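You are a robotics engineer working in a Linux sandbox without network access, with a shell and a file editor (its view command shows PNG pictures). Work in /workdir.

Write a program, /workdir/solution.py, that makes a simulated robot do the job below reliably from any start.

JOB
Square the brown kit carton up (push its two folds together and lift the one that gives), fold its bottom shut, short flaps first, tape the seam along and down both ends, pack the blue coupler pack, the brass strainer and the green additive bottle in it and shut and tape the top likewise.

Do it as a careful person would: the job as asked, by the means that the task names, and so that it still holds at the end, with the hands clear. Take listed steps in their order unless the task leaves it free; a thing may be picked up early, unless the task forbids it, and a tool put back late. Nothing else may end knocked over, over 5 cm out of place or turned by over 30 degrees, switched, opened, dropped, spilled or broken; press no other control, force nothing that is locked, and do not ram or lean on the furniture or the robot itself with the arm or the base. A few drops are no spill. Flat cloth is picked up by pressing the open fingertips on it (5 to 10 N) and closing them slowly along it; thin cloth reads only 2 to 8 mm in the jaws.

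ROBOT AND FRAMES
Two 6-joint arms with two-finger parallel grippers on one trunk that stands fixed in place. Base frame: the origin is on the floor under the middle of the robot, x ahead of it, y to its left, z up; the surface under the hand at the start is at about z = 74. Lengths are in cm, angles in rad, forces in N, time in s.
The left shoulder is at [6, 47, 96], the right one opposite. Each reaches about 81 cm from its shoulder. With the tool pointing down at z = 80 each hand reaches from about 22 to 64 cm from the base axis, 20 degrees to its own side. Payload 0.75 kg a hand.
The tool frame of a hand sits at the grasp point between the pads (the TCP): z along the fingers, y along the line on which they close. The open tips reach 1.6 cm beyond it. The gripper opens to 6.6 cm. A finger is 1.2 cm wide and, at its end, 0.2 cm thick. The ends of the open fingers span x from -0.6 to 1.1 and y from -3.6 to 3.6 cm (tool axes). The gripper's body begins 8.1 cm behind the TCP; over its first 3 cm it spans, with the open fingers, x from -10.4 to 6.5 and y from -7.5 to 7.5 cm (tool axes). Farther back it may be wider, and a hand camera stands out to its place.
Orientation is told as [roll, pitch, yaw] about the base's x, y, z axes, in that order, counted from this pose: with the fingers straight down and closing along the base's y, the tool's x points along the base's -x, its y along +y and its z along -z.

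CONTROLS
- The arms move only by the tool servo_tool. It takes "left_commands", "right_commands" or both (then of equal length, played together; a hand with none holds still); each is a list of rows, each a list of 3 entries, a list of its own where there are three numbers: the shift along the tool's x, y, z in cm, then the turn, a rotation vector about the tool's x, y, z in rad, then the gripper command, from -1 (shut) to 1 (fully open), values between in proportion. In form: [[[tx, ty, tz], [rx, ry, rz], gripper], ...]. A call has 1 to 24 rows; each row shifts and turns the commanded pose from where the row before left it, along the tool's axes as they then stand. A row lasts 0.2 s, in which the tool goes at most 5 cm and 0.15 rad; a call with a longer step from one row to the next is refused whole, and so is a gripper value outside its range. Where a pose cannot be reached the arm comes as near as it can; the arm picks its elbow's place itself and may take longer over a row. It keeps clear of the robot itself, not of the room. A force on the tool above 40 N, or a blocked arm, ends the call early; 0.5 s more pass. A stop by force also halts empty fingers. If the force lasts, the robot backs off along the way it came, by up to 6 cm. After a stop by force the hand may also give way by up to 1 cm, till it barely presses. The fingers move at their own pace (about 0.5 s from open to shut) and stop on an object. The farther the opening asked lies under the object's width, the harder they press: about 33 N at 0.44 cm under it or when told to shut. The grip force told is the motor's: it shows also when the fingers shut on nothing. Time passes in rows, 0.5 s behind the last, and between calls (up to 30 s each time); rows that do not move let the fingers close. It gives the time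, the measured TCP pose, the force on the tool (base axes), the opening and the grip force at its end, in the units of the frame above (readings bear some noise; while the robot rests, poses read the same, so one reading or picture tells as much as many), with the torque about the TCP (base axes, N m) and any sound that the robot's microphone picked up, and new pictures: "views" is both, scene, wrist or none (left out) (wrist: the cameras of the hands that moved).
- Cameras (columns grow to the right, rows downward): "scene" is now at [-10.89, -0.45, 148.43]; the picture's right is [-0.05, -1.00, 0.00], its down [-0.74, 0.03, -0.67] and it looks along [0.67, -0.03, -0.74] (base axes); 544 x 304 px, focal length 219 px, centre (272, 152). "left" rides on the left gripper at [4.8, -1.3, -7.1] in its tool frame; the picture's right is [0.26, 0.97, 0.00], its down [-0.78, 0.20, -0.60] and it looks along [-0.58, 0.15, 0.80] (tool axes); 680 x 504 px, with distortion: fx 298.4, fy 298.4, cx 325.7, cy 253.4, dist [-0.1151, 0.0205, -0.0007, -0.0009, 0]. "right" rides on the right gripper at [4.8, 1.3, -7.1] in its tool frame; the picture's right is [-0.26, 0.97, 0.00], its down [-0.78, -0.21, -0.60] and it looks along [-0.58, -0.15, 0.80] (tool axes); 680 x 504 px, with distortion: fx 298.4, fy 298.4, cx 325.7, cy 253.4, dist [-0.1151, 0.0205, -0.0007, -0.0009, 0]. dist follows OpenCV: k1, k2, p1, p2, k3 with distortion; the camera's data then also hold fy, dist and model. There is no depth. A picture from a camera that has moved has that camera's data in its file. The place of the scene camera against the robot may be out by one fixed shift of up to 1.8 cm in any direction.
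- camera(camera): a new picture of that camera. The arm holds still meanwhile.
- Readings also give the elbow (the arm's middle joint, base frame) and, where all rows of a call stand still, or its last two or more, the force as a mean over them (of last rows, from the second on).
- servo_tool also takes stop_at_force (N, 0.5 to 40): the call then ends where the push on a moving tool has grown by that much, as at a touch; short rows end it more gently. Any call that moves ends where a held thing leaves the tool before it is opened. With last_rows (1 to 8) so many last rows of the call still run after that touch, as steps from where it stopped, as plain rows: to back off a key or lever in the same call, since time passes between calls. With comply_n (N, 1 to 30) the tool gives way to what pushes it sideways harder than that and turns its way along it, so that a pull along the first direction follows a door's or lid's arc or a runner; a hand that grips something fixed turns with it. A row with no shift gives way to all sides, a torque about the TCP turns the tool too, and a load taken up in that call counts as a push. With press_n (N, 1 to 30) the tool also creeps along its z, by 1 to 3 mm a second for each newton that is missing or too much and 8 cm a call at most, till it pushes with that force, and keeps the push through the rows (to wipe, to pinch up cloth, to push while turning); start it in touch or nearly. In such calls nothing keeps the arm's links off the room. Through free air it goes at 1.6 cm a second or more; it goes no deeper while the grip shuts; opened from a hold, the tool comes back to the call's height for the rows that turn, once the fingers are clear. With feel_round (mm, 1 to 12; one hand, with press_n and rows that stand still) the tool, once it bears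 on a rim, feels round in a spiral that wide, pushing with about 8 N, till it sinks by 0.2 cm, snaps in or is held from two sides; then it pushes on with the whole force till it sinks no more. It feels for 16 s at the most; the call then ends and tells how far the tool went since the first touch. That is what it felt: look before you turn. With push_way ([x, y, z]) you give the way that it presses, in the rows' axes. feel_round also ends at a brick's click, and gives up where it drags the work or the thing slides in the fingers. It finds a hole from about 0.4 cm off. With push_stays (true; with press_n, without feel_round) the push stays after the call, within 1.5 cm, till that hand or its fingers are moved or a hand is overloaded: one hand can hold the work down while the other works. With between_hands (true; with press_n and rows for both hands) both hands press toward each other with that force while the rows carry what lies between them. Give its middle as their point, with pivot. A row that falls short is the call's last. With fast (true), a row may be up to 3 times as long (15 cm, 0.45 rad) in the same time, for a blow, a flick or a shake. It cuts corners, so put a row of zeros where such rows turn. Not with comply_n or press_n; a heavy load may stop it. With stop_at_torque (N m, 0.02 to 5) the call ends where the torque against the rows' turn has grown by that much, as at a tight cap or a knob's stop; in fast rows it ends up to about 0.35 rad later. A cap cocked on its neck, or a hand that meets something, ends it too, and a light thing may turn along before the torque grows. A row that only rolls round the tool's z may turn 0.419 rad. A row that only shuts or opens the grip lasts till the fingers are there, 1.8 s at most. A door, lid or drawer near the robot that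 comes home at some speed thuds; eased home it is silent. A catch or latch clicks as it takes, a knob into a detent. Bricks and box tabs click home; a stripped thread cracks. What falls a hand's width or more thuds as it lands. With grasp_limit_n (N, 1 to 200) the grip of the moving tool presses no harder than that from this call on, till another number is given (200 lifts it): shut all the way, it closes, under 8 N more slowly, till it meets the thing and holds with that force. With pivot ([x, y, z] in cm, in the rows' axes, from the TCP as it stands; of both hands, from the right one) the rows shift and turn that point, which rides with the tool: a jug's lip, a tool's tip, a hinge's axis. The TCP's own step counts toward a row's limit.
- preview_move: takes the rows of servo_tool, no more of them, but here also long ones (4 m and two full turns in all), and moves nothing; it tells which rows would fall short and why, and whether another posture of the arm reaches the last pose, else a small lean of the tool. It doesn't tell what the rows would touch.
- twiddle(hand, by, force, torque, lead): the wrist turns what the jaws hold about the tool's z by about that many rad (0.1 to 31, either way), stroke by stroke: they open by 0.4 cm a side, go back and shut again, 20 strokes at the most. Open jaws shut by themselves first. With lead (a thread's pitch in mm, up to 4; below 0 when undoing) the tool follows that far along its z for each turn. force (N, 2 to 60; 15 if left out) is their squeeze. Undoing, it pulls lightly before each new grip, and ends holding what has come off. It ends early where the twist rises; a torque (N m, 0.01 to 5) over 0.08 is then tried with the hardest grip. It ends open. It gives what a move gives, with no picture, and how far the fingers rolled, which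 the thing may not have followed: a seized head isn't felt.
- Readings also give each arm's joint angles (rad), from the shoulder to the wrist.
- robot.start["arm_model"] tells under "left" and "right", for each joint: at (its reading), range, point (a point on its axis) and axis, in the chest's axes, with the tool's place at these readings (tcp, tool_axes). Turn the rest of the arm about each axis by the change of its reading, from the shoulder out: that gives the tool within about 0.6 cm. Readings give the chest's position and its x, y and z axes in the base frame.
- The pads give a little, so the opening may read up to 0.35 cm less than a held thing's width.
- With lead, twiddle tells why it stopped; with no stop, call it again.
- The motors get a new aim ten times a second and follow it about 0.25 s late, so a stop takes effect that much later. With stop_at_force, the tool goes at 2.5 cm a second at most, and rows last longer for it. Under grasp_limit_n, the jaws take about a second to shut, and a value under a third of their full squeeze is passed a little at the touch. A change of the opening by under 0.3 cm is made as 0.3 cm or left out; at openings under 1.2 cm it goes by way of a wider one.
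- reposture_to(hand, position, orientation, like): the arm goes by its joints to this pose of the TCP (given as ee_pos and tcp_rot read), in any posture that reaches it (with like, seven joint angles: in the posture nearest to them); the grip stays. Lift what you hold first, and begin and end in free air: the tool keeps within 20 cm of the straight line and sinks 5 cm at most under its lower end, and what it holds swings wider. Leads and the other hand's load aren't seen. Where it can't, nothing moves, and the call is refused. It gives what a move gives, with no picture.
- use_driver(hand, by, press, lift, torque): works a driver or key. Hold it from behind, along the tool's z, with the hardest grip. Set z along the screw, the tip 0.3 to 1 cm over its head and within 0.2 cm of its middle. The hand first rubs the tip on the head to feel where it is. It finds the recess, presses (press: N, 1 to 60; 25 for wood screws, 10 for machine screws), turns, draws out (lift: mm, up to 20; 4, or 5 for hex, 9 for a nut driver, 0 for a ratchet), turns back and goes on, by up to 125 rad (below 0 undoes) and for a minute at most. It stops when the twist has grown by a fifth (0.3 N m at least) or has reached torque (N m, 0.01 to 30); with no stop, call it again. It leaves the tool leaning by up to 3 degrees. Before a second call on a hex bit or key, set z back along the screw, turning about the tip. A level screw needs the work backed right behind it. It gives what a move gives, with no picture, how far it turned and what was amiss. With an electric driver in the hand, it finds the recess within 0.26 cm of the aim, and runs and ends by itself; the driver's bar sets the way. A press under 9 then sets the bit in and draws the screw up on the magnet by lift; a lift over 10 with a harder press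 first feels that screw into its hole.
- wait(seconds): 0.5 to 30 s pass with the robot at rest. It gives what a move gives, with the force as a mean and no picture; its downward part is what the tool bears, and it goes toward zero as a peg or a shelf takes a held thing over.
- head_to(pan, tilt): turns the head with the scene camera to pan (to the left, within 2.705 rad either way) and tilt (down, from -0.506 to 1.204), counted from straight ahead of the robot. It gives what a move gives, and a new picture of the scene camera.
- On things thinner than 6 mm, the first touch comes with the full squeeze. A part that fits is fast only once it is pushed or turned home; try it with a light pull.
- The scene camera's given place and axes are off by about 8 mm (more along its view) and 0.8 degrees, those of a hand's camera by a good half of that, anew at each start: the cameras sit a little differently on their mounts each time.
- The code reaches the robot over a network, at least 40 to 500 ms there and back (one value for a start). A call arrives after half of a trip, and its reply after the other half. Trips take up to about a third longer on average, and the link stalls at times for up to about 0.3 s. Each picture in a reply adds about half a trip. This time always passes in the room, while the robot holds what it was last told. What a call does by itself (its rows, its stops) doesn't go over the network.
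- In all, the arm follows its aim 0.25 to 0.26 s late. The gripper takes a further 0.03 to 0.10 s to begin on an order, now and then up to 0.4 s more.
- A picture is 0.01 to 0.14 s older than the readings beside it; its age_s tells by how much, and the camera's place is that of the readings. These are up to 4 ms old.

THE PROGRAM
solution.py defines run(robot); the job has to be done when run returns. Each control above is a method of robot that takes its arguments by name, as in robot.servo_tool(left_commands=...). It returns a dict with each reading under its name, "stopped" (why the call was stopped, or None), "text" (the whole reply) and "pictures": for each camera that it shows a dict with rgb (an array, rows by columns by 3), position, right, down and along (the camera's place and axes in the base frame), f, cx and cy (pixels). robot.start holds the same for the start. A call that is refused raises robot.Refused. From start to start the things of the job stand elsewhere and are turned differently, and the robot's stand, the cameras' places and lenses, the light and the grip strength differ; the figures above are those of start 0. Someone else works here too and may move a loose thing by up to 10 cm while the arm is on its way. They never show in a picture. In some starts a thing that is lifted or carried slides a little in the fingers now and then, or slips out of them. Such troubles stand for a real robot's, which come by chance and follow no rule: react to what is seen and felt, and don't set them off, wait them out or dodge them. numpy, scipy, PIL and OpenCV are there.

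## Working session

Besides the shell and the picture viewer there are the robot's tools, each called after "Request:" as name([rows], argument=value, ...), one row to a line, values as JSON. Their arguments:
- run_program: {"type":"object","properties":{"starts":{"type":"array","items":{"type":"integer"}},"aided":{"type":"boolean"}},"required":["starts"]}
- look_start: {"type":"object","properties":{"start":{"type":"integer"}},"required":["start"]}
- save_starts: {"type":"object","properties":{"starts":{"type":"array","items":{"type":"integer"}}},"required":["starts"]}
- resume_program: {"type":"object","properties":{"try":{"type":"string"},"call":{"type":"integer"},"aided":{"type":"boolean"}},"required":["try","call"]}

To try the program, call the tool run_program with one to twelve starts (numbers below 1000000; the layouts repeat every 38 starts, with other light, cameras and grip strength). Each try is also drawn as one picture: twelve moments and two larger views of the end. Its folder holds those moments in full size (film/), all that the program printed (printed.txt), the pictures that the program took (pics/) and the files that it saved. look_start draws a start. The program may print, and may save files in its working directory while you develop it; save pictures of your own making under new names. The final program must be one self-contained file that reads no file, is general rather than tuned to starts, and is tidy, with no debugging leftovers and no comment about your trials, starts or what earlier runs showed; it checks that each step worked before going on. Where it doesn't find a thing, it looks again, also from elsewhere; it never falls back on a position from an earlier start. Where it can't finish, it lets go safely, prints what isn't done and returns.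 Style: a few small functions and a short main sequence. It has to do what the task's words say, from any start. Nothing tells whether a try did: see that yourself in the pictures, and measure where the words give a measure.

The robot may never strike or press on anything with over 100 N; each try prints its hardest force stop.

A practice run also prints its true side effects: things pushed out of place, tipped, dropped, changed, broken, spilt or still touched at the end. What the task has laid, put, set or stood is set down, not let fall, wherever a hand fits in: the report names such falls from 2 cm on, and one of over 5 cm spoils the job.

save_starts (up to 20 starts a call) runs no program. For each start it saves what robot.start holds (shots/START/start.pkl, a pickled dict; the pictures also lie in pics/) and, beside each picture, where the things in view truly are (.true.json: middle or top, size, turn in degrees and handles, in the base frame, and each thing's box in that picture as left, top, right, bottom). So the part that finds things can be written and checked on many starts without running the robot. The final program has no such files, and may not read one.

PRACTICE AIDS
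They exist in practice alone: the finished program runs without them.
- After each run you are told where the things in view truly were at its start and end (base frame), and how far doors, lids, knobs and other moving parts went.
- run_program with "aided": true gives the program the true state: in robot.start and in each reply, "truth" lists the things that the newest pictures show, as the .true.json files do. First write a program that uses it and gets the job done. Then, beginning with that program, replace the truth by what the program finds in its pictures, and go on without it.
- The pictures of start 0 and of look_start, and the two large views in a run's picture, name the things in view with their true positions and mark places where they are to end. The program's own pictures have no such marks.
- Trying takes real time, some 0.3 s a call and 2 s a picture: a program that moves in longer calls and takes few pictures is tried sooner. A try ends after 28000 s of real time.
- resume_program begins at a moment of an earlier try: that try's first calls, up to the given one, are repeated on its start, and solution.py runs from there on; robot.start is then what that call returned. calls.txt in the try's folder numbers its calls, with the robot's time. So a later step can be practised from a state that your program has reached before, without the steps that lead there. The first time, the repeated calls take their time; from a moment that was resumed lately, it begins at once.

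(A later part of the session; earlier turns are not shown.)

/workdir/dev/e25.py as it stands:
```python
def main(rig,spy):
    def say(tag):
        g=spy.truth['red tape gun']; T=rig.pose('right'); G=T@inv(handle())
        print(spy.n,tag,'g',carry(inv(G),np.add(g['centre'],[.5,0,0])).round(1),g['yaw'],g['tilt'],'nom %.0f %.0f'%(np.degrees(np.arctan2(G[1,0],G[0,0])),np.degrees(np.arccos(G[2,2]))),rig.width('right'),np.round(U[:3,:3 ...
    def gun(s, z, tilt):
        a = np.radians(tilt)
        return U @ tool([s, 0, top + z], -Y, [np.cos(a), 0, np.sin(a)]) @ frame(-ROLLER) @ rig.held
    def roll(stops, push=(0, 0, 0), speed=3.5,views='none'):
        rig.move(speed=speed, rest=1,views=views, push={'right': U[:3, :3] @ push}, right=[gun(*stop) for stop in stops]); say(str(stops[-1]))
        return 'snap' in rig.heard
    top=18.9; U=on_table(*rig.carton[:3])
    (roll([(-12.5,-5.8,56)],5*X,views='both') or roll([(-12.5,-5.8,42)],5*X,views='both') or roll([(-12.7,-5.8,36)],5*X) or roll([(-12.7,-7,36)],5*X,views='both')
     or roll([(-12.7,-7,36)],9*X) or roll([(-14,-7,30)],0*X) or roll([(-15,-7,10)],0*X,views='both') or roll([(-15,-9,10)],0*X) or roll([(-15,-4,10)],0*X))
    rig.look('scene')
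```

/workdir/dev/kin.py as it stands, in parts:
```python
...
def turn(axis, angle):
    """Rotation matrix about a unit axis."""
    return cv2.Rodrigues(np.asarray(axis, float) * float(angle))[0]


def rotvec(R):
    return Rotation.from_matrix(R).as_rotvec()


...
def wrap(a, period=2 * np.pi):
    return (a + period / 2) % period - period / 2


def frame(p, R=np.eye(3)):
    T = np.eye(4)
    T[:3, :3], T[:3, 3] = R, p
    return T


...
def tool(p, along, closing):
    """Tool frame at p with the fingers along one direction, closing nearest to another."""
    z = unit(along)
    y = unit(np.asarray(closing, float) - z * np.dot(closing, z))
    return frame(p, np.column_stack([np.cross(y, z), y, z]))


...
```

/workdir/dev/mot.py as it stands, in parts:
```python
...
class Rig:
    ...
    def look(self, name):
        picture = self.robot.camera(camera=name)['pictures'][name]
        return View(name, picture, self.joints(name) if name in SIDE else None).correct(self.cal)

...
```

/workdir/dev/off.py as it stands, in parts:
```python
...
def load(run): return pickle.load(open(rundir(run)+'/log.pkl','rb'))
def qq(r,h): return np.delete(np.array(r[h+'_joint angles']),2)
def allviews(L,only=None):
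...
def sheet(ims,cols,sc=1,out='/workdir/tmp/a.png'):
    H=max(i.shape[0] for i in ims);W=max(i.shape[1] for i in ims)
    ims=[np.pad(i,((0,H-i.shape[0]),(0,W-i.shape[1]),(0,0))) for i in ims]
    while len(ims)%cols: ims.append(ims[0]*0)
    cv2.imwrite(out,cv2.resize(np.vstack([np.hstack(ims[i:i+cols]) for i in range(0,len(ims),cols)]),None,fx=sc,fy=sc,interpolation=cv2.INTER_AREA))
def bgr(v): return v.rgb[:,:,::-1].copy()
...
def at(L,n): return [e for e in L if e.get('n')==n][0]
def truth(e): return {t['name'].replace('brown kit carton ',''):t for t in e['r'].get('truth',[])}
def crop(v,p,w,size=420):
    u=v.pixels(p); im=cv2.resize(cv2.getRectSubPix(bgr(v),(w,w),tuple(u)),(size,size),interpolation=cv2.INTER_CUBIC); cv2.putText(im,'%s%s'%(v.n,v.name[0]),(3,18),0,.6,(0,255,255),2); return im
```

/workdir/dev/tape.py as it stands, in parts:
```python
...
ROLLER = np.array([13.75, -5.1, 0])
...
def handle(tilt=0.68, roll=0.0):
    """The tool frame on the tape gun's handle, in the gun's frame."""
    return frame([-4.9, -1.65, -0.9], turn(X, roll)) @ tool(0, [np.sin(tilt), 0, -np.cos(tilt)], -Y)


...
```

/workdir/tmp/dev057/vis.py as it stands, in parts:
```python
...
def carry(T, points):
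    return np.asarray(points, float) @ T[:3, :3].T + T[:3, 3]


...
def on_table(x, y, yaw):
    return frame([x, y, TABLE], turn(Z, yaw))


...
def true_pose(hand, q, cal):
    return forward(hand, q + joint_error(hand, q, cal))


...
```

Request:
resume_program(try="058_start2", call=163, aided=true)

```text
start 2: the program ran to its end; ended at 364 s after 10 calls; force stops 0; side effects: kit carton back bottom is still touched; kit gun is still touched; picture: runs/059_start2/film.png
truly, at the start (base frame, cm): brown kit carton middle [44.3, -7.4, 74.2], turned -65.0 degrees; blue coupler pack middle [35.1, 26.2, 75.7], turned -92.0 degrees; brown kit carton inside top [39.8, -9.5, 81.8], turned -65.0 degrees; brass strainer middle [43.2, 18.4, 75.2], turned 28.0 degrees; green additive bottle middle [54.5, 10.9, 77.9], turned 151.0 degrees; brown kit carton left bottom flap middle [34.7, -7.9, 74.8], turned to 0.0 degrees (shut 90.0, open 0.0); brown kit carton front bottom flap middle [35.8, -11.3, 74.2], turned to 0.0 degrees (shut 90.0, open 0.0); brown kit carton back bottom flap middle [42.0, -24.9, 75.1], turned to 0.0 degrees (shut 90.0, open 0.0); brown kit carton left wall middle [42.8, -4.2, 74.8], turned to 2.0 degrees (shut 90.0, open 0.0); brown kit carton back wall middle [50.5, -21.0, 75.1], turned to 178.0 degrees (shut 90.0, open 0.0); brown kit carton left top flap middle [51.0, -0.5, 74.8], turned to 0.0 degrees (shut 90.0, open 0.0); brown kit carton front top flap middle [52.8, -3.5, 74.2], turned to 0.0 degrees (shut 90.0, open 0.0); brown kit carton back top flap middle [59.1, -17.1, 75.1], turned to 0.0 degrees (shut 90.0, open 0.0); red tape gun middle [46.4, -43.8, 76.9], turned 5.0 degrees
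truly, at the end (base frame, cm): brown kit carton middle [35.0, -11.7, 87.1], turned -21.0 degrees; blue coupler pack middle [35.1, 38.5, 75.7], turned -90.0 degrees; brown kit carton inside top [37.8, -4.5, 92.1], turned -21.0 degrees; brass strainer middle [45.8, 38.4, 75.2], turned 0.0 degrees; green additive bottle middle [56.9, 38.3, 77.9], turned 178.0 degrees; brown kit carton back bottom flap middle [39.7, -1.1, 92.7], turned to 90.4 degrees (shut 90.0, open 0.0); brown kit carton back wall middle [41.1, 2.4, 87.1], turned to 92.5 degrees (shut 90.0, open 0.0); red tape gun middle [26.6, -0.3, 104.0], turned -23.0 degrees; brown kit carton left bottom flap middle [31.1, -2.1, 92.1], turned to 92.9 degrees (shut 90.0, open 0.0); brown kit carton front bottom flap middle [36.4, -8.1, 92.7], turned to 90.4 degrees (shut 90.0, open 0.0); brown kit carton left wall middle [27.6, -0.6, 87.1], turned to 87.5 degrees (shut 90.0, open 0.0); brown kit carton left top flap middle [27.6, -0.6, 78.2], turned to -0.0 degrees (shut 90.0, open 0.0); brown kit carton front top flap middle [35.0, -11.6, 77.8], turned to 0.7 degrees (shut 90.0, open 0.0)
truly, parts that move: brown kit carton left bottom flap turns from 90 (shut) to 0 (open) degrees: 0 at the start, 0 to 154.5 on the way, 92.9 at the end; brown kit carton front bottom flap turns from 90 (shut) to 0 (open) degrees: 0 at the start, 0 to 90.4 on the way, 90.4 at the end; brown kit carton back bottom flap turns from 90 (shut) to 0 (open) degrees: 0 at the start, 0 to 90.4 on the way, 90.4 at the end; brown kit carton left wall turns from 90 (shut) to 0 (open) degrees: 2 at the start, 2 to 135 on the way, 87.5 at the end; brown kit carton back wall turns from 90 (shut) to 0 (open) degrees: 178 at the start, 45 to 178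 on the way, 92.5 at the end; brown kit carton left top flap turns from 90 (shut) to 0 (open) degrees: 0 at the start, 0 to 0 on the way, -0 at the end; brown kit carton front top flap turns from 90 (shut) to 0 (open) degrees: 0 at the start, 0 to 2.6 on the way, 0.7 at the end; brown kit carton back top flap turns from 90 (shut) to 0 (open) degrees: 0 at the start, -0.4 to 2.1 on the way, 0.7 at the end
164 (-12.5, -5.8, 56) g [ 0.7 -0.2 -1.6] -24.0 90 nom -33 84 2.33 [-5.  1. -2.] 
165 (-12.5, -5.8, 42) g [ 0.8 -0.2 -1.4] -25.0 89 nom -35 81 2.33 [-8.  6. -2.] 
166 (-12.7, -5.8, 36) g [ 0.7 -0.2 -1.5] -25.0 89 nom -36 81 2.33 [-9.  5. -0.] 
167 (-12.7, -7, 36) g [ 0.7 -0.2 -1.3] -25.0 89 nom -34 82 2.33 [-11.   3.   7.] 
168 (-12.7, -7, 36) g [ 0.6 -0.2 -1.3] -25.0 89 nom -33 82 2.38 [-14.   4.   6.] 
169 (-14, -7, 30) g [ 0.6 -0.1 -1.4] -27.0 89 nom -39 81 2.38 [-2. -0. -5.] 
170 (-15, -7, 10) g [ 0.4 -0.1 -1.2] -59.0 89 nom -60 83 2.35 [-7.  0.  3.] 
171 (-15, -9, 10) g [ 0.2  0.2 -0.8] -58.0 87 nom -48 85 2.27 [-12.   6.  21.] 
172 (-15, -4, 10) g [ 0.3  0.4 -1.6] -23.0 90 nom -64 81 2.23 [-1. -4. -6.]
```

```bash
cd /workdir; python3 - <<'E'
exec(open('/workdir/dev/off.py').read())
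V=allviews(load('59'),range(164,175))
S=[v for v in V if v.name=='scene']; W=[v for v in V if v.name=='right']
sheet([crop(v,[26,0,92],120) for v in S]+[cv2.resize(bgr(W[0]),(420,311))],3)
E
```

```text
(no output)
```

View /workdir/tmp/a.png

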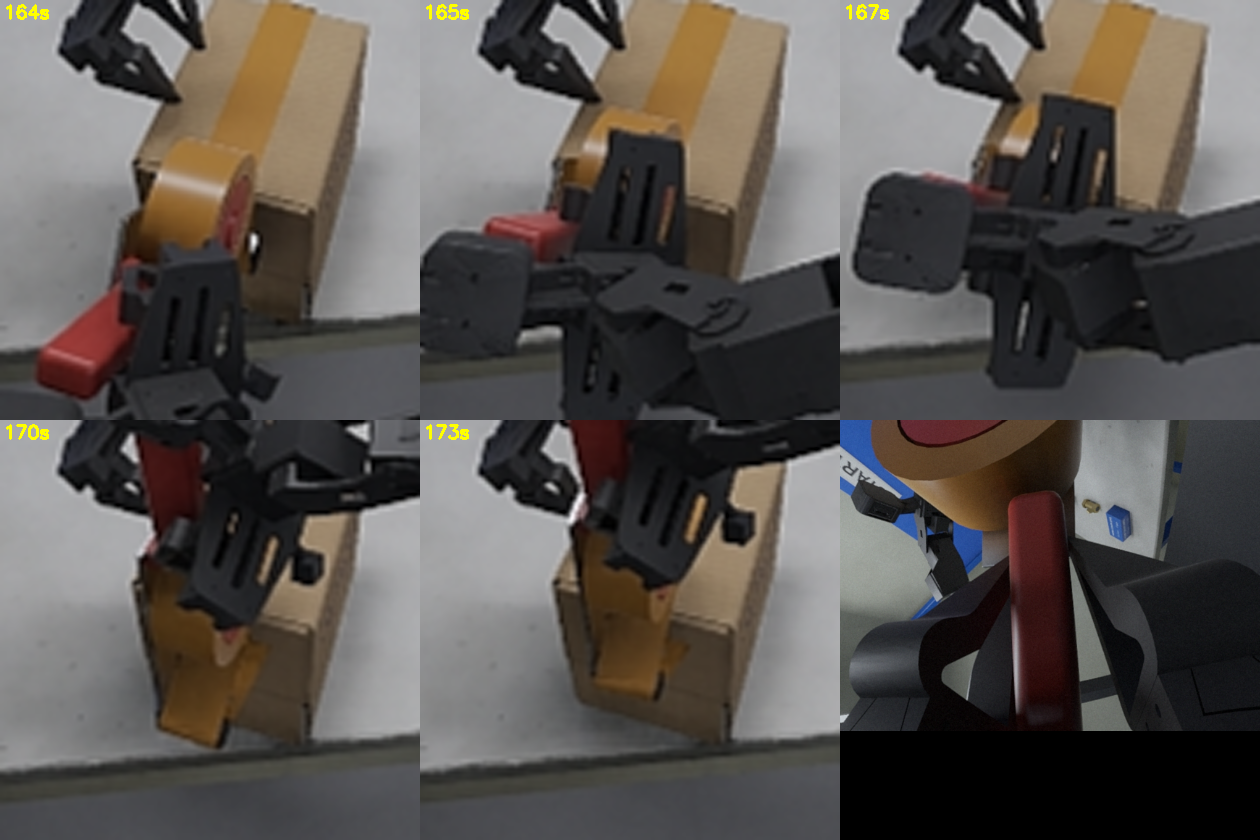

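```bash
cd /workdir; python3 - <<'E'
s=open('dev/e25.py').read()
s=s.replace("def gun(s, z, tilt):","def gun(s, z, tilt, yaw=0):").replace("U @ tool([s, 0, top + z], -Y,","U @ frame([s, 0, top + z],turn(Z,np.radians(yaw))) @ tool(0, -Y,")
a=s.index("    (roll(")
s=s[:a]+"""    (roll([(-12.5,-5.8,40)],5*X) or not rig.look('left') or roll([(-12.5,-5.8,40,3)],5*X) or roll([(-12.5,-5.8,40,6)],5*X) or roll([(-12.5,-5.8,40,10)],5*X)
     or roll([(-12.5,-5.8,56,4)],7*X) or roll([(-12.5,-6.5,56,4)],7*X) or roll([(-12.5,-6.5,40,4)],7*X))
    roll([(-17,-4,40)]); rig.look('scene')
"""
open('dev/e25.py','w').write(s)
E
NODRY=1 ./mk -r 58.2 163 e25
```

```text
resume runs/058_start2 163
```

Request:
resume_program(try="058_start2", call=163, aided=true)

```text
start 2: the program ran to its end; ended at 358 s after 8 calls; force stops 0; side effects: kit carton back bottom is still touched; kit gun is still touched; picture: runs/060_start2/film.png
truly, at the start (base frame, cm): brown kit carton middle [44.3, -7.4, 74.2], turned -65.0 degrees; blue coupler pack middle [35.1, 26.2, 75.7], turned -92.0 degrees; brown kit carton inside top [39.8, -9.5, 81.8], turned -65.0 degrees; brass strainer middle [43.2, 18.4, 75.2], turned 28.0 degrees; green additive bottle middle [54.5, 10.9, 77.9], turned 151.0 degrees; brown kit carton left bottom flap middle [34.7, -7.9, 74.8], turned to 0.0 degrees (shut 90.0, open 0.0); brown kit carton front bottom flap middle [35.8, -11.3, 74.2], turned to 0.0 degrees (shut 90.0, open 0.0); brown kit carton back bottom flap middle [42.0, -24.9, 75.1], turned to 0.0 degrees (shut 90.0, open 0.0); brown kit carton left wall middle [42.8, -4.2, 74.8], turned to 2.0 degrees (shut 90.0, open 0.0); brown kit carton back wall middle [50.5, -21.0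, 75.1], turned to 178.0 degrees (shut 90.0, open 0.0); brown kit carton left top flap middle [51.0, -0.5, 74.8], turned to 0.0 degrees (shut 90.0, open 0.0); brown kit carton front top flap middle [52.8, -3.5, 74.2], turned to 0.0 degrees (shut 90.0, open 0.0); brown kit carton back top flap middle [59.1, -17.1, 75.1], turned to 0.0 degrees (shut 90.0, open 0.0); red tape gun middle [46.4, -43.8, 76.9], turned 5.0 degrees
truly, at the end (base frame, cm): brown kit carton middle [35.0, -11.7, 87.1], turned -21.0 degrees; blue coupler pack middle [35.1, 38.5, 75.7], turned -90.0 degrees; brown kit carton inside top [37.8, -4.5, 92.1], turned -21.0 degrees; brass strainer middle [45.8, 38.4, 75.2], turned 0.0 degrees; green additive bottle middle [56.9, 38.3, 77.9], turned 178.0 degrees; brown kit carton back bottom flap middle [39.7, -1.1, 92.7], turned to 90.4 degrees (shut 90.0, open 0.0); brown kit carton back wall middle [41.1, 2.4, 87.1], turned to 92.5 degrees (shut 90.0, open 0.0); red tape gun middle [17.5, 2.9, 101.5], turned -24.0 degrees; brown kit carton left bottom flap middle [31.1, -2.1, 92.1], turned to 92.9 degrees (shut 90.0, open 0.0); brown kit carton front bottom flap middle [36.4, -8.1, 92.7], turned to 90.3 degrees (shut 90.0, open 0.0); brown kit carton left wall middle [27.6, -0.6, 87.1], turned to 87.5 degrees (shut 90.0, open 0.0); brown kit carton back top flap middle [41.1, 2.4, 77.8], turned to 0.8 degrees (shut 90.0, open 0.0); brown kit carton left top flap middle [27.6, -0.6, 78.2], turned to -0.0 degrees (shut 90.0, open 0.0); brown kit carton front top flap middle [35.0, -11.6, 77.8], turned to 0.8 degrees (shut 90.0, open 0.0)
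truly, parts that move: brown kit carton left bottom flap turns from 90 (shut) to 0 (open) degrees: 0 at the start, 0 to 92.9 on the way, 92.9 at the end; brown kit carton front bottom flap turns from 90 (shut) to 0 (open) degrees: 0 at the start, 0 to 90.4 on the way, 90.3 at the end; brown kit carton back bottom flap turns from 90 (shut) to 0 (open) degrees: 0 at the start, 0 to 90.4 on the way, 90.4 at the end; brown kit carton left wall turns from 90 (shut) to 0 (open) degrees: 2 at the start, 2 to 87.5 on the way, 87.5 at the end; brown kit carton back wall turns from 90 (shut) to 0 (open) degrees: 178 at the start, 92.5 to 178 on the way, 92.5 at the end; brown kit carton left top flap turns from 90 (shut) to 0 (open) degrees: 0 at the start, 0 to 0 on the way, -0 at the end; brown kit carton front top flap turns from 90 (shut) to 0 (open) degrees: 0 at the start, 0 to 0.8 on the way, 0.8 at the end; brown kit carton back top flap turns from 90 (shut) to 0 (open) degrees: 0 at the start, 0 to 0.8 on the way, 0.8 at the end
164 (-12.5, -5.8, 40) g [ 0.8 -0.1 -1.4] -25.0 89 nom -35 82 2.33 [-9.  5. -2.] 
166 (-12.5, -5.8, 40, 3) g [ 0.7 -0.2 -1.2] -25.0 88 nom -32 81 2.35 [-9.  5. -2.] 
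167 (-12.5, -5.8, 40, 6) g [ 0.8 -0.2 -1.2] -23.0 88 nom -29 82 2.35 [-8.  6. -1.] 
168 (-12.5, -5.8, 40, 10) g [ 0.7 -0.2 -1. ] -20.0 88 nom -24 82 2.35 [-9.  5. -1.] 
169 (-12.5, -5.8, 56, 4) g [ 0.8 -0.5 -1.1] -26.0 89 nom -29 83 2.4 [-1. -4. -4.] snap
170 (-17, -4, 40) g [ 0.8 -0.2 -1.6] -24.0 89 nom -37 81 2.35 [-0. -1. -8.]
```

```bash
cd /workdir; cat >> dev/off.py <<'E'
def gun_truth(g,G0):
    """true gun frame from its truth entry, starting from a guess"""
    from scipy.optimize import least_squares
    c=np.array(g['centre'],float); h=np.array(g['handles'][0])-c
    def res(w):
        R=turn(w,1)@G0[:3,:3]; lev=np.hypot(*R[:2,0])
        return np.r_[R@[-9.35,-1.65,0]-h,10*lev*wrap(np.arctan2(R[1,0],R[0,0])-np.radians(g['yaw'])),10*(np.arccos(np.clip(R[2,2],-1,1))-np.radians(g['tilt'])),.05*w]
    r=least_squares(res,np.zeros(3)+1e-3); return frame(c+[.5,0,0],turn(r.x,1)@G0[:3,:3])
E
cat > dev/gun.py <<'E'
# usage: gun.py run a b : true roller in carton frame, true tilt; slip in hand (shift at grasp, rot deg about G xyz)
exec(open('/workdir/dev/off.py').read())
L=load(sys.argv[1])
for e in L[1:]:
    r=e['r']
    if not int(sys.argv[2])<=e['n']<=int(sys.argv[3]) or 'right_joint angles' not in r: continue
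    g=truth(e).get('red tape gun')
    if not g: continue
    U=on_table(*e['rig']['carton'][:3]); c=e['rig']['cal']; H=e['rig']['held']; H=handle() if H is None else H; T=true_pose('right',qq(r,'right'),c['right'])
    G=gun_truth(g,T@inv(H)); B=inv(U)@T@inv(H); A=inv(U)@G; D=handle()@inv(T)@G; p=handle()[:3,3]
    f=lambda v:' '.join('%.1f'%x for x in v); tl=lambda A:np.degrees(np.arctan2(A[0,0],-A[2,0]))
    print(e['n'],'true',f(carry(A,[14.15,-5.05,0])),'%.0f'%tl(A),'|bel',f(carry(B,ROLLER)),'%.0f'%tl(B),'|F',*(U[:3,:3].T@r['right_wrist_force']).round().astype(int),'w',r['right_grip_width'],'|slip',f(carry(D,p)-p),np.degrees(rotvec(D[:3,:3])).round().astype(int),r.get('heard','')[:9])
E
python3 - <<'E'
exec(open('/workdir/dev/off.py').read())
g=truth(at(load('58.2'),138))['red tape gun']; print(turn(Z,-np.radians(5))@np.subtract(g['handles'][0],g['centre']))
v=allviews(load('60'),[165])[0]; cv2.imwrite('tmp/a.png',bgr(v)[::-1,::-1])
E
python3 dev/gun.py 58.2 138 165; python3 dev/gun.py 60 164 170; echo; python3 dev/gun.py 58.7 314 319
```

```text
[-9.38 -1.69  0.  ]
138 true 36.6 -31.6 2.9 90 |bel 35.9 -31.7 2.8 90 |F 2 0 -4 w 6.6 |slip 0.3 0.0 0.0 [-2  0 -1] 
139 true 36.5 -31.6 2.9 90 |bel 35.8 -31.6 2.7 90 |F 2 1 0 w 2.2 |slip 0.3 0.0 -0.0 [-1  0 -1] 
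140 true 36.7 -31.3 10.5 90 |bel 35.6 -31.8 13.6 102 |F 3 1 -8 w 2.2 |slip 0.5 0.1 0.1 [ 0 10 -1] 
142 true 16.2 5.1 35.7 -61 |bel 13.0 2.3 35.8 -67 |F -7 -3 -5 w 2.2 |slip -0.4 -0.0 -0.5 [ 0 11  0] 
143 true 16.8 3.8 21.3 1 |bel 16.1 0.1 21.3 0 |F -7 -7 -9 w 2.2 |slip -0.3 0.5 -0.2 [-2 11  0] 
144 true 15.7 3.3 12.6 -3 |bel 14.8 0.0 12.7 -3 |F 4 4 -2 w 2.2 |slip -0.3 0.6 -0.2 [-5 10  1] 
146 true 14.5 0.4 13.3 -2 |bel 13.5 0.1 13.5 -3 |F -5 -6 -6 w 2.2 |slip -0.3 0.6 -0.3 [ 0 10  1] 
147 true 13.1 0.8 12.1 -3 |bel 11.9 0.1 12.4 -4 |F 9 6 -3 w 2.2 |slip -0.3 0.6 -0.4 [ 3 11  2] 
148 true 13.1 0.7 15.1 -2 |bel 11.7 0.3 15.6 -4 |F -1 -7 -9 w 2.2 |slip -0.2 0.5 -0.4 [ 0 10  3] 
149 true 14.6 0.5 13.1 -2 |bel 13.6 -0.0 13.5 -3 |F 1 2 -2 w 2.2 |slip -0.2 0.7 -0.3 [ 2 11  1] 
150 true 12.9 0.6 11.9 -2 |bel 11.2 0.2 12.5 -5 |F 10 6 -1 w 2.25 |slip -0.3 0.6 -0.4 [ 1 10  3] 
151 true 13.0 0.9 15.2 -1 |bel 10.9 0.3 15.8 -5 |F -3 -6 -8 w 2.25 |slip -0.3 0.6 -0.4 [ 2 11  4] rip
152 true 13.1 0.6 18.3 -0 |bel 11.0 0.5 19.0 -5 |F -3 -8 -9 w 2.25 |slip -0.1 0.5 -0.3 [-2 10  5] rip
153 true 9.3 1.2 20.0 4 |bel 8.7 0.6 20.5 4 |F 6 6 4 w 2.2 |slip 0.0 0.6 -0.5 [ 1 10  0] rip
154 true 8.9 0.9 20.1 8 |bel 8.3 0.4 20.5 8 |F 4 7 9 w 2.2 |slip 0.0 0.6 -0.5 [ 1 10  0] rip
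155 true 5.8 0.5 20.0 10 |bel 4.9 0.2 20.4 10 |F 4 6 9 w 2.2 |slip 0.1 0.6 -0.6 [ 0 10  1] rip
156 true 5.5 0.5 20.0 10 |bel 4.8 0.2 20.5 9 |F 3 5 8 w 2.2 |slip 0.1 0.6 -0.6 [0 9 0] 
157 true 5.7 0.4 20.0 10 |bel 4.8 0.1 20.4 9 |F 2 3 9 w 2.2 |slip 0.0 0.5 -0.6 [ 0 10  1] rip
158 true -6.5 0.4 20.1 40 |bel -7.9 0.1 20.1 38 |F 1 1 6 w 2.2 |slip 0.2 0.3 -0.8 [2 9 2] rip, rip,
159 true -8.8 0.4 20.1 48 |bel -10.4 -0.0 19.9 45 |F 3 -5 0 w 2.2 |slip 0.3 0.2 -0.8 [1 9 3] rip
160 true -11.7 0.4 19.3 53 |bel -12.8 -0.0 19.6 52 |F 3 -5 -5 w 2.2 |slip 0.4 0.2 -0.8 [1 9 0] rip
161 true -12.3 0.4 16.9 56 |bel -13.2 -0.1 17.3 56 |F -1 1 -3 w 2.2 |slip 0.5 0.1 -0.8 [1 9 0] 
162 true -12.3 0.3 15.8 52 |bel -12.1 -0.0 17.3 57 |F -7 6 -4 w 2.27 |slip 0.6 0.2 -0.9 [ 2  8 -5] 
163 true -12.3 0.2 11.7 51 |bel -11.9 -0.1 13.5 57 |F -5 1 -2 w 2.33 |slip 0.6 0.2 -0.9 [ 2  8 -6] rip
164 true -12.1 0.2 11.5 44 |bel -11.6 -0.0 13.2 50 |F -6 5 -4 w 2.33 |slip 0.6 0.4 -0.9 [ 2  8 -6] 
165 true -12.7 0.0 11.9 39 |bel -12.1 0.2 13.3 44 |F -8 5 -2 w 2.33 |slip 0.5 0.4 -0.8 [ 3  7 -6] 
164 true -13.0 0.1 12.1 36 |bel -12.2 0.2 13.5 42 |F -9 5 -2 w 2.33 |slip 0.5 0.4 -0.8 [ 3  7 -6] 
166 true -12.9 -0.3 12.2 36 |bel -12.1 0.3 13.5 42 |F -9 5 -2 w 2.35 |slip 0.5 0.4 -0.9 [ 4  5 -6] 
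167 true -12.9 -0.6 12.2 36 |bel -12.2 0.3 13.6 41 |F -8 6 -1 w 2.35 |slip 0.6 0.4 -0.9 [ 4  5 -6] 
168 true -13.2 -0.8 12.3 36 |bel -12.5 0.4 13.6 41 |F -9 5 -1 w 2.35 |slip 0.5 0.5 -0.8 [ 5  4 -6] 
169 true -12.2 -1.4 11.5 50 |bel -11.3 -0.3 13.6 58 |F -1 -4 -4 w 2.4 |slip 0.6 0.3 -0.9 [ 5  3 -8] snap
170 true -17.6 0.1 13.0 35 |bel -16.9 -0.3 14.5 41 |F 0 -1 -8 w 2.35 |slip 0.5 0.4 -0.9 [ 1  9 -6] 

314 true -12.1 0.5 12.8 52 |bel -12.7 0.0 12.3 52 |F 1 -3 -3 w 2.16 |slip -0.2 0.8 -0.2 [0 8 0] 
315 true -12.1 0.6 10.8 56 |bel -12.9 0.1 10.3 56 |F 3 -4 -4 w 2.16 |slip -0.1 0.8 -0.2 [0 8 0] 
316 true -12.0 0.4 10.1 55 |bel -12.4 -0.1 9.9 57 |F -7 3 -5 w 2.2 |slip -0.1 0.8 -0.2 [ 0  8 -1] rip
317 true -11.9 0.6 6.2 55 |bel -12.2 -0.1 6.1 57 |F -6 0 -2 w 2.2 |slip -0.2 0.8 -0.3 [ 0  8 -2] rip
318 true -12.2 0.4 5.1 45 |bel -11.8 -0.3 5.5 50 |F -7 4 -6 w 2.24 |slip -0.2 0.9 -0.2 [ 0  9 -4] snap, rip
319 true -16.2 0.8 7.1 44 |bel -16.0 0.0 7.4 48 |F 4 -4 -4 w 2.24 |slip -0.2 1.0 -0.2 [ 0  9 -4] 
```

View /workdir/tmp/a.png

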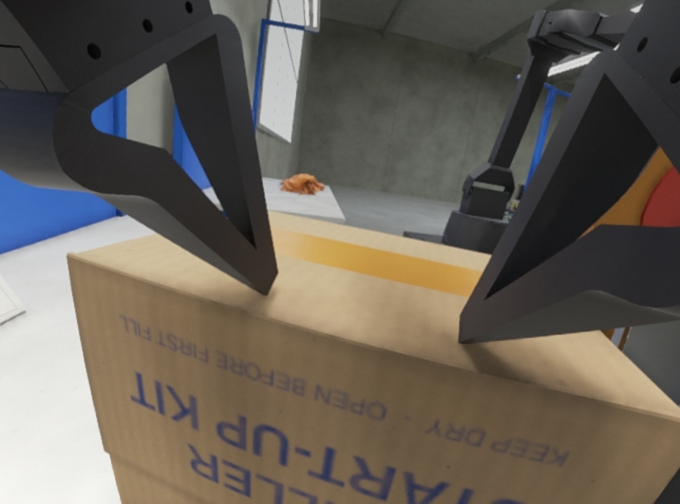

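```bash
cd /workdir; cat mk; cat dev/BASE; wc -l dev/*.py; cat dev/tape.py
```

```text
#!/usr/bin/env python3
import sys,glob,pickle,base64,py_compile,os
os.chdir('/workdir'); a=sys.argv[1:]; res='RESUME=None\n'
if a and a[0]=='-r':
    _n,_,_s=a[1].partition('.'); d=sorted(glob.glob('runs/%03d_start%s'%(int(_n),_s or '*')))[0]; n=int(a[2]); a=a[3:]
    e=[e for e in pickle.load(open(d+'/log.pkl','rb')) if e.get('n')==n][0]
    res='RESUME=%r\n'%base64.b64encode(pickle.dumps((n,e['rig']))); print('resume',d,n)
base=open('dev/BASE').read().split()
open('solution.py','w').write(''.join(open(f'dev/{f}.py').read() for f in base+a)+res+'LAST=%s\nHALT=%s\nFIX=%r\n'%(os.environ.get('LAST',12),os.environ.get('HALT',0),os.environ.get('FIX',''))+open('dev/dbg.py').read())
py_compile.compile('solution.py',doraise=True)
if sys.argv[1:2]==['-r'] and not os.environ.get('NODRY'): sys.stdout.flush(); os.system('python3 dev/dry.py %s %s | tail -25'%tuple(sys.argv[2:4]))
kin vis mot fit cal box pick job tape
    52 dev/box.py
    83 dev/cal.py
    10 dev/calls.py
    48 dev/dbg.py
    46 dev/dry.py
    39 dev/e1.py
    15 dev/e10.py
    19 dev/e11.py
    19 dev/e12.py
    15 dev/e13.py
    28 dev/e14.py
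    25 dev/e15.py
    35 dev/e16.py
    14 dev/e17.py
     5 dev/e18.py
    30 dev/e19.py
    19 dev/e2.py
    27 dev/e20.py
    19 dev/e21.py
    19 dev/e22.py
    18 dev/e23.py
    14 dev/e24.py
    14 dev/e25.py
    24 dev/e3.py
    14 dev/e4.py
    16 dev/e5.py
    31 dev/e6.py
    24 dev/e7.py
    24 dev/e8.py
    29 dev/e9.py
     8 dev/ed.py
     6 dev/film.py
    97 dev/fit.py
     6 dev/g0.py
    12 dev/gun.py
    14 dev/guncalls.py
   295 dev/job.py
   107 dev/kin.py
    26 dev/main.py
    16 dev/mont.py
   231 dev/mot.py
    53 dev/off.py
   155 dev/pick.py
    16 dev/see.py
   210 dev/tape.py
   187 dev/vis.py
  2214 total


# ---------------------------------------------------------------- taping

ROLLER = np.array([13.75, -5.1, 0])
GUN_EDGES = np.array([[3.4 + 5.25 * np.sin(a), 0.9 - 5.25 * np.cos(a), 2.4 * s, 0, 0, s] for a in np.linspace(-0.5, 0.7, 6) for s in (-1, 1)]
                     + [[x, -2.2, 1.4 * s, 0, 0, s] for x in np.linspace(-14.5, -11, 4) for s in (-1, 1)]
                     + [[-15.2, -0.8, z, -0.8, 0.6, 0] for z in (-0.6, 0, 0.6)])


def handle(tilt=0.68, roll=0.0):
    """The tool frame on the tape gun's handle, in the gun's frame."""
    return frame([-4.9, -1.65, -0.9], turn(X, roll)) @ tool(0, [np.sin(tilt), 0, -np.cos(tilt)], -Y)


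def over_gun(rig, G):
    """Joint vector over a gun that lies at G, and the grasp on it, rolled a little where the wrist is at its end."""
    for roll in (0, 0.03, -0.03, 0.06, -0.06, 0.1, -0.1):
        way = [frame(7.5 * Z) @ G @ handle(0.86, roll), G @ handle(roll=roll)]
        joints = np.array([rig.solve('right', T, (postures('right', T) or [REST])[0]) for T in way])
        if np.abs(joints[:, 3]).max() < 3.02 and np.ptp(joints[:, 3]) < 1.5:
            return joints[0], way[1]
    raise Stuck('the tape gun lies out of reach')


def hold(rig, H):
    """Note how the right hand holds the gun: its tool frame in the gun's frame, or None."""
    rig.held = H
    rig.load['right'] = [] if H is None else [(carry(inv(H), [3.3, 0, 0]), 4.2 * Z)]
    rig.point['right'] = TIP if H is None else carry(inv(H), ROLLER)
    rig.hull['right'] = HULL if H is None else np.vstack([HULL, carry(inv(H), block((-15.5, 4, 15.5), (-6.3, 4), (-3, 3)))])


def take_gun(rig):
    rig.grip['right'] = 1
    G = rig.home
    for _ in range(4):
        rig.travel(views='wrist', right=over_gun(rig, G)[0])
        seen, before = find_thing(rig.views()[0], GUN), G
        G = seen.frame if seen else search(rig, GUN)
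        if seen and np.abs((G - before)[:2] * [8, 8, 8, 1]).max() < 1.5:
            break
    above, grasp = over_gun(rig, G)
    rig.move(speed=8, rest=1, right=[above, grasp])
    rig.trim('right')
    rig.jaws(right=0)
    if not 1.6 < rig.width('right') < 2.8:
        raise Stuck('the tape gun was not grasped')
    hold(rig, handle())
    rig.move(speed=6, right=above)


def put_gun_back(rig):
    above, grasp = over_gun(rig, rig.home)
    rig.travel(speed=14, right=above)
    rig.move(speed=6, rest=1, right=frame(0.2 * Z) @ grasp)
    hold(rig, None)
    rig.jaws(right=6.6)
    rig.move(speed=12, right=above)


def measure_grip(rig):
    """See from the edges of its roll and handle how the upright gun sits in the hand."""
    def contrast(H):
        inner, outer = (sample(warm, view.pixels(carry(T @ inv(H), GUN_EDGES[:, :3] + s * GUN_EDGES[:, 3:]))) for s in (-0.45, 0.45))
        return np.nan_to_num(inner - outer).mean()
    view, T = rig.look('scene'), rig.pose('right')
    warm = view.vivid * ((view.hue + 30) % 360 < 70)
    best, H = max(((contrast(H) - 0.03 * (abs(pitch) + 0.3 * abs(sunk) + 0.04 * abs(slid)), H)
                   for pitch, slid, sunk in block(np.linspace(-0.3, 0.3, 41), np.linspace(-3, 1.5, 19), np.linspace(-0.6, 0.6, 7))
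                   for H in [frame([slid, 0, sunk]) @ handle(0.68 + pitch)]), key=lambda fit: fit[0])
    if best < 0.06:
        raise Stuck('the tape gun sits badly in the hand')
    hold(rig, H)


def tape(rig):
    """Run the gun up the far wall, along the seam and down the near wall, and cut the tape."""
    def gun(s, z, tilt):
        a = np.radians(tilt)
        return U @ tool([s, 0, top + z], -Y, [np.cos(a), 0, np.sin(a)]) @ frame(-ROLLER) @ rig.held

    def roll(stops, push=(0, 0, 0), speed=3.5):
        rig.move(speed=speed, rest=1, push={'right': U[:3, :3] @ push}, right=[gun(*stop) for stop in stops])
        return rig.heard
    take_gun(rig)
    top, U = HINGE[rig.shape] + 0.55, see(rig)
    rig.travel(speed=14, right=rig.solve('right', gun(16, 2, 0), postures('right', eased('right', gun(16, 2, 0), 60))[0]))
    roll([(14.8, -5.8, -3)], speed=7)
    measure_grip(rig)
    roll([(13.5, -5.8, -3)])
    for force in (5, 7, 9):
        roll([(12.5, -5.8, -3)], -force * X, 1.5)
        if 'rip' in roll([(12.5, -3.3, -3)], -force * X):
            break
        roll([(13.5, -5.8, -3)])
    else:
        raise Stuck('the tape does not stick')
    roll([(12.5, -0.3, -3)], -force * X)
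    roll([(12.3, 0.9, 0), (11.4, 1.4, 2), (9.5, 1.2, 5)], -2 * X)
    roll([(8.5, 1, 8)], -X - 7 * Z)
    roll([(4, 1, 8)], -7 * Z)
    aside = U @ tips([-1, 6.5, top], [0, -0.75, -1], -Z)
    rig.move(speed=7, push={'left': 0 * Z}, left=[frame(2 * Z) @ rig.target('left'), frame(2 * Z) @ aside, aside])
    rig.move(rest=1, push={'left': -18 * Z}, left=aside)
    roll([(-2, 1.1, 15), (-7, 1.1, 30), (-10.5, 1.1, 45)], -7 * Z, 4.5)
    roll([(-11.5, 1.2, 48), (-12.7, 0.5, 52)])
    roll([(-12.9, -1.6, 56)])
    roll([(-12.5, -1.6, 56)], 5 * X, 1)
    roll([(-12.5, -5.8, 56)], 5 * X)
    for tilt in (48, 42, 36, 30, 24):
        clear = max(2.55 * np.cos(np.radians(tilt)) - np.sin(np.radians(tilt)) - 1.2, 0)
        if 'snap' in roll([(-12.5 - clear, -5.8, tilt)], 5 * X):
            break
    else:
        raise Stuck('the tape was not cut')
    roll([(-16, -4.5, tilt)])
    away = gun(-17, 18 - top, 30)
    rig.move(speed=12, right=[away, frame([3, -32, 4]) @ away])
    rig.move(speed=3, push={'left': 0 * Z}, left=frame(Z) @ aside)
    rig.move(left=[frame(3 * Z) @ aside, frame([0, 8, 8]) @ aside])
    put_gun_back(rig)


def band(view, U, points):
    """How far off the seam the tape passes each of the points; not a number where none is seen."""
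    across = np.arange(-6.5, 6.51, 0.25)
    vivid = sample(view.vivid, view.pixels(carry(U, points[:, None] + across[:, None] * Y)))
    middles = across[12:-12]
    windows = np.abs(across - middles[:, None]) < 2.4
    contrast = vivid @ (windows / windows.sum(1)[:, None] - ~windows / (~windows).sum(1)[:, None]).T
    return np.where(contrast.max(1) > 0.05, middles[contrast.argmax(1)], np.nan)


def check_tape(rig):
    """See that the tape covers the seam and runs down both end walls."""
    top = HINGE[rig.shape] + 0.55
    rig.travel(left=REST, right=REST)
    U = see(rig, bend=0.1)
    front = band(rig.look('scene'), U, np.vstack([block(np.linspace(-9, 9, 7), [0], [top]), [-11.4, 0, top - 2.5]]))
    rig.travel(views='wrist', right=[gaze('right', carry(U, [22, -12, top + 15]), carry(U, [11, 0, top - 3]), 2.0)])
    back = band(rig.views()[0], U, np.array([[11.4, 0, top - 2.5]]))
    rig.travel(right=REST)
    if not (np.abs(np.r_[front, back]) < 1.9).all():
        raise Stuck('the tape does not cover the seam and both ends')


def shut(rig):
    """Fold the end of the carton that is up, short flaps first, and tape it."""
    if rig.carton[4::2].max() < 0.35:
        fold_short(rig)
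    fold_long(rig)
    tape(rig)
    check_tape(rig)


# ---------------------------------------------------------------- the job

STEPS = (('finding the carton', calibrate, ()),
         ('making room for the carton', make_room, ()),
         ('squaring it up', square_up, (tube,)),
         ('standing it bottom up', stand_up, (tube, upended)),
         ('shutting and taping its bottom', shut, (upended,)),
         ('turning it over', turn_over, (upended, upright)),
         ('spreading its top flaps', spread_flaps, (upright,)),
         ('packing the three things', pack, (upright,)),
         ('shutting and taping its top', shut, (upright,)))


def let_go(rig):
    """Lay down what the hands hold, draw them back and take them out of the way."""
    rig.anchor(*SIDE)
    careful = suppress(Stuck, rig.robot.Refused)
    with careful:
        if rig.held is not None and rig.width('right') > 1.5:
            put_gun_back(rig)
    hold(rig, None)
    for hand in SIDE:
        with careful:
            if rig.grip[hand] == -1 and rig.width(hand) > 1.5:
                low = frame((TABLE + 3 - rig.target(hand)[2, 3]) * Z) @ rig.target(hand)
                rig.attempt(speed=3, stop_at_force=15, **{hand: eased(hand, low)})
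        with careful:
            rig.jaws(**{hand: 6.6})
            rig.move(speed=8, **{hand: eased(hand, rig.target(hand) @ frame(-7 * Z))})
    with careful:
        rig.travel(left=REST, right=REST)


def persist(rig, step, shapes):
    """Do a step; after a failure, look at the carton anew and try again."""
    for again in range(4):
        try:
            if again and rig.shape in shapes:
                see(rig, *[(shape, angles) for shape in shapes for angles in FORMS[shape]], bend=0.2)
            step(rig)
            return True
        except (Stuck, rig.robot.Refused) as trouble:
            print('Trouble: %s.' % trouble)
            let_go(rig)
    return False


def run(robot):
    rig = Rig(robot)
    for k, (_, step, shapes) in enumerate(STEPS):
        if not persist(rig, step, shapes):
            print('Not done: %s.' % ', '.join(name for name, _, _ in STEPS[k:]))
            return
    print('The carton is packed and taped.')
```

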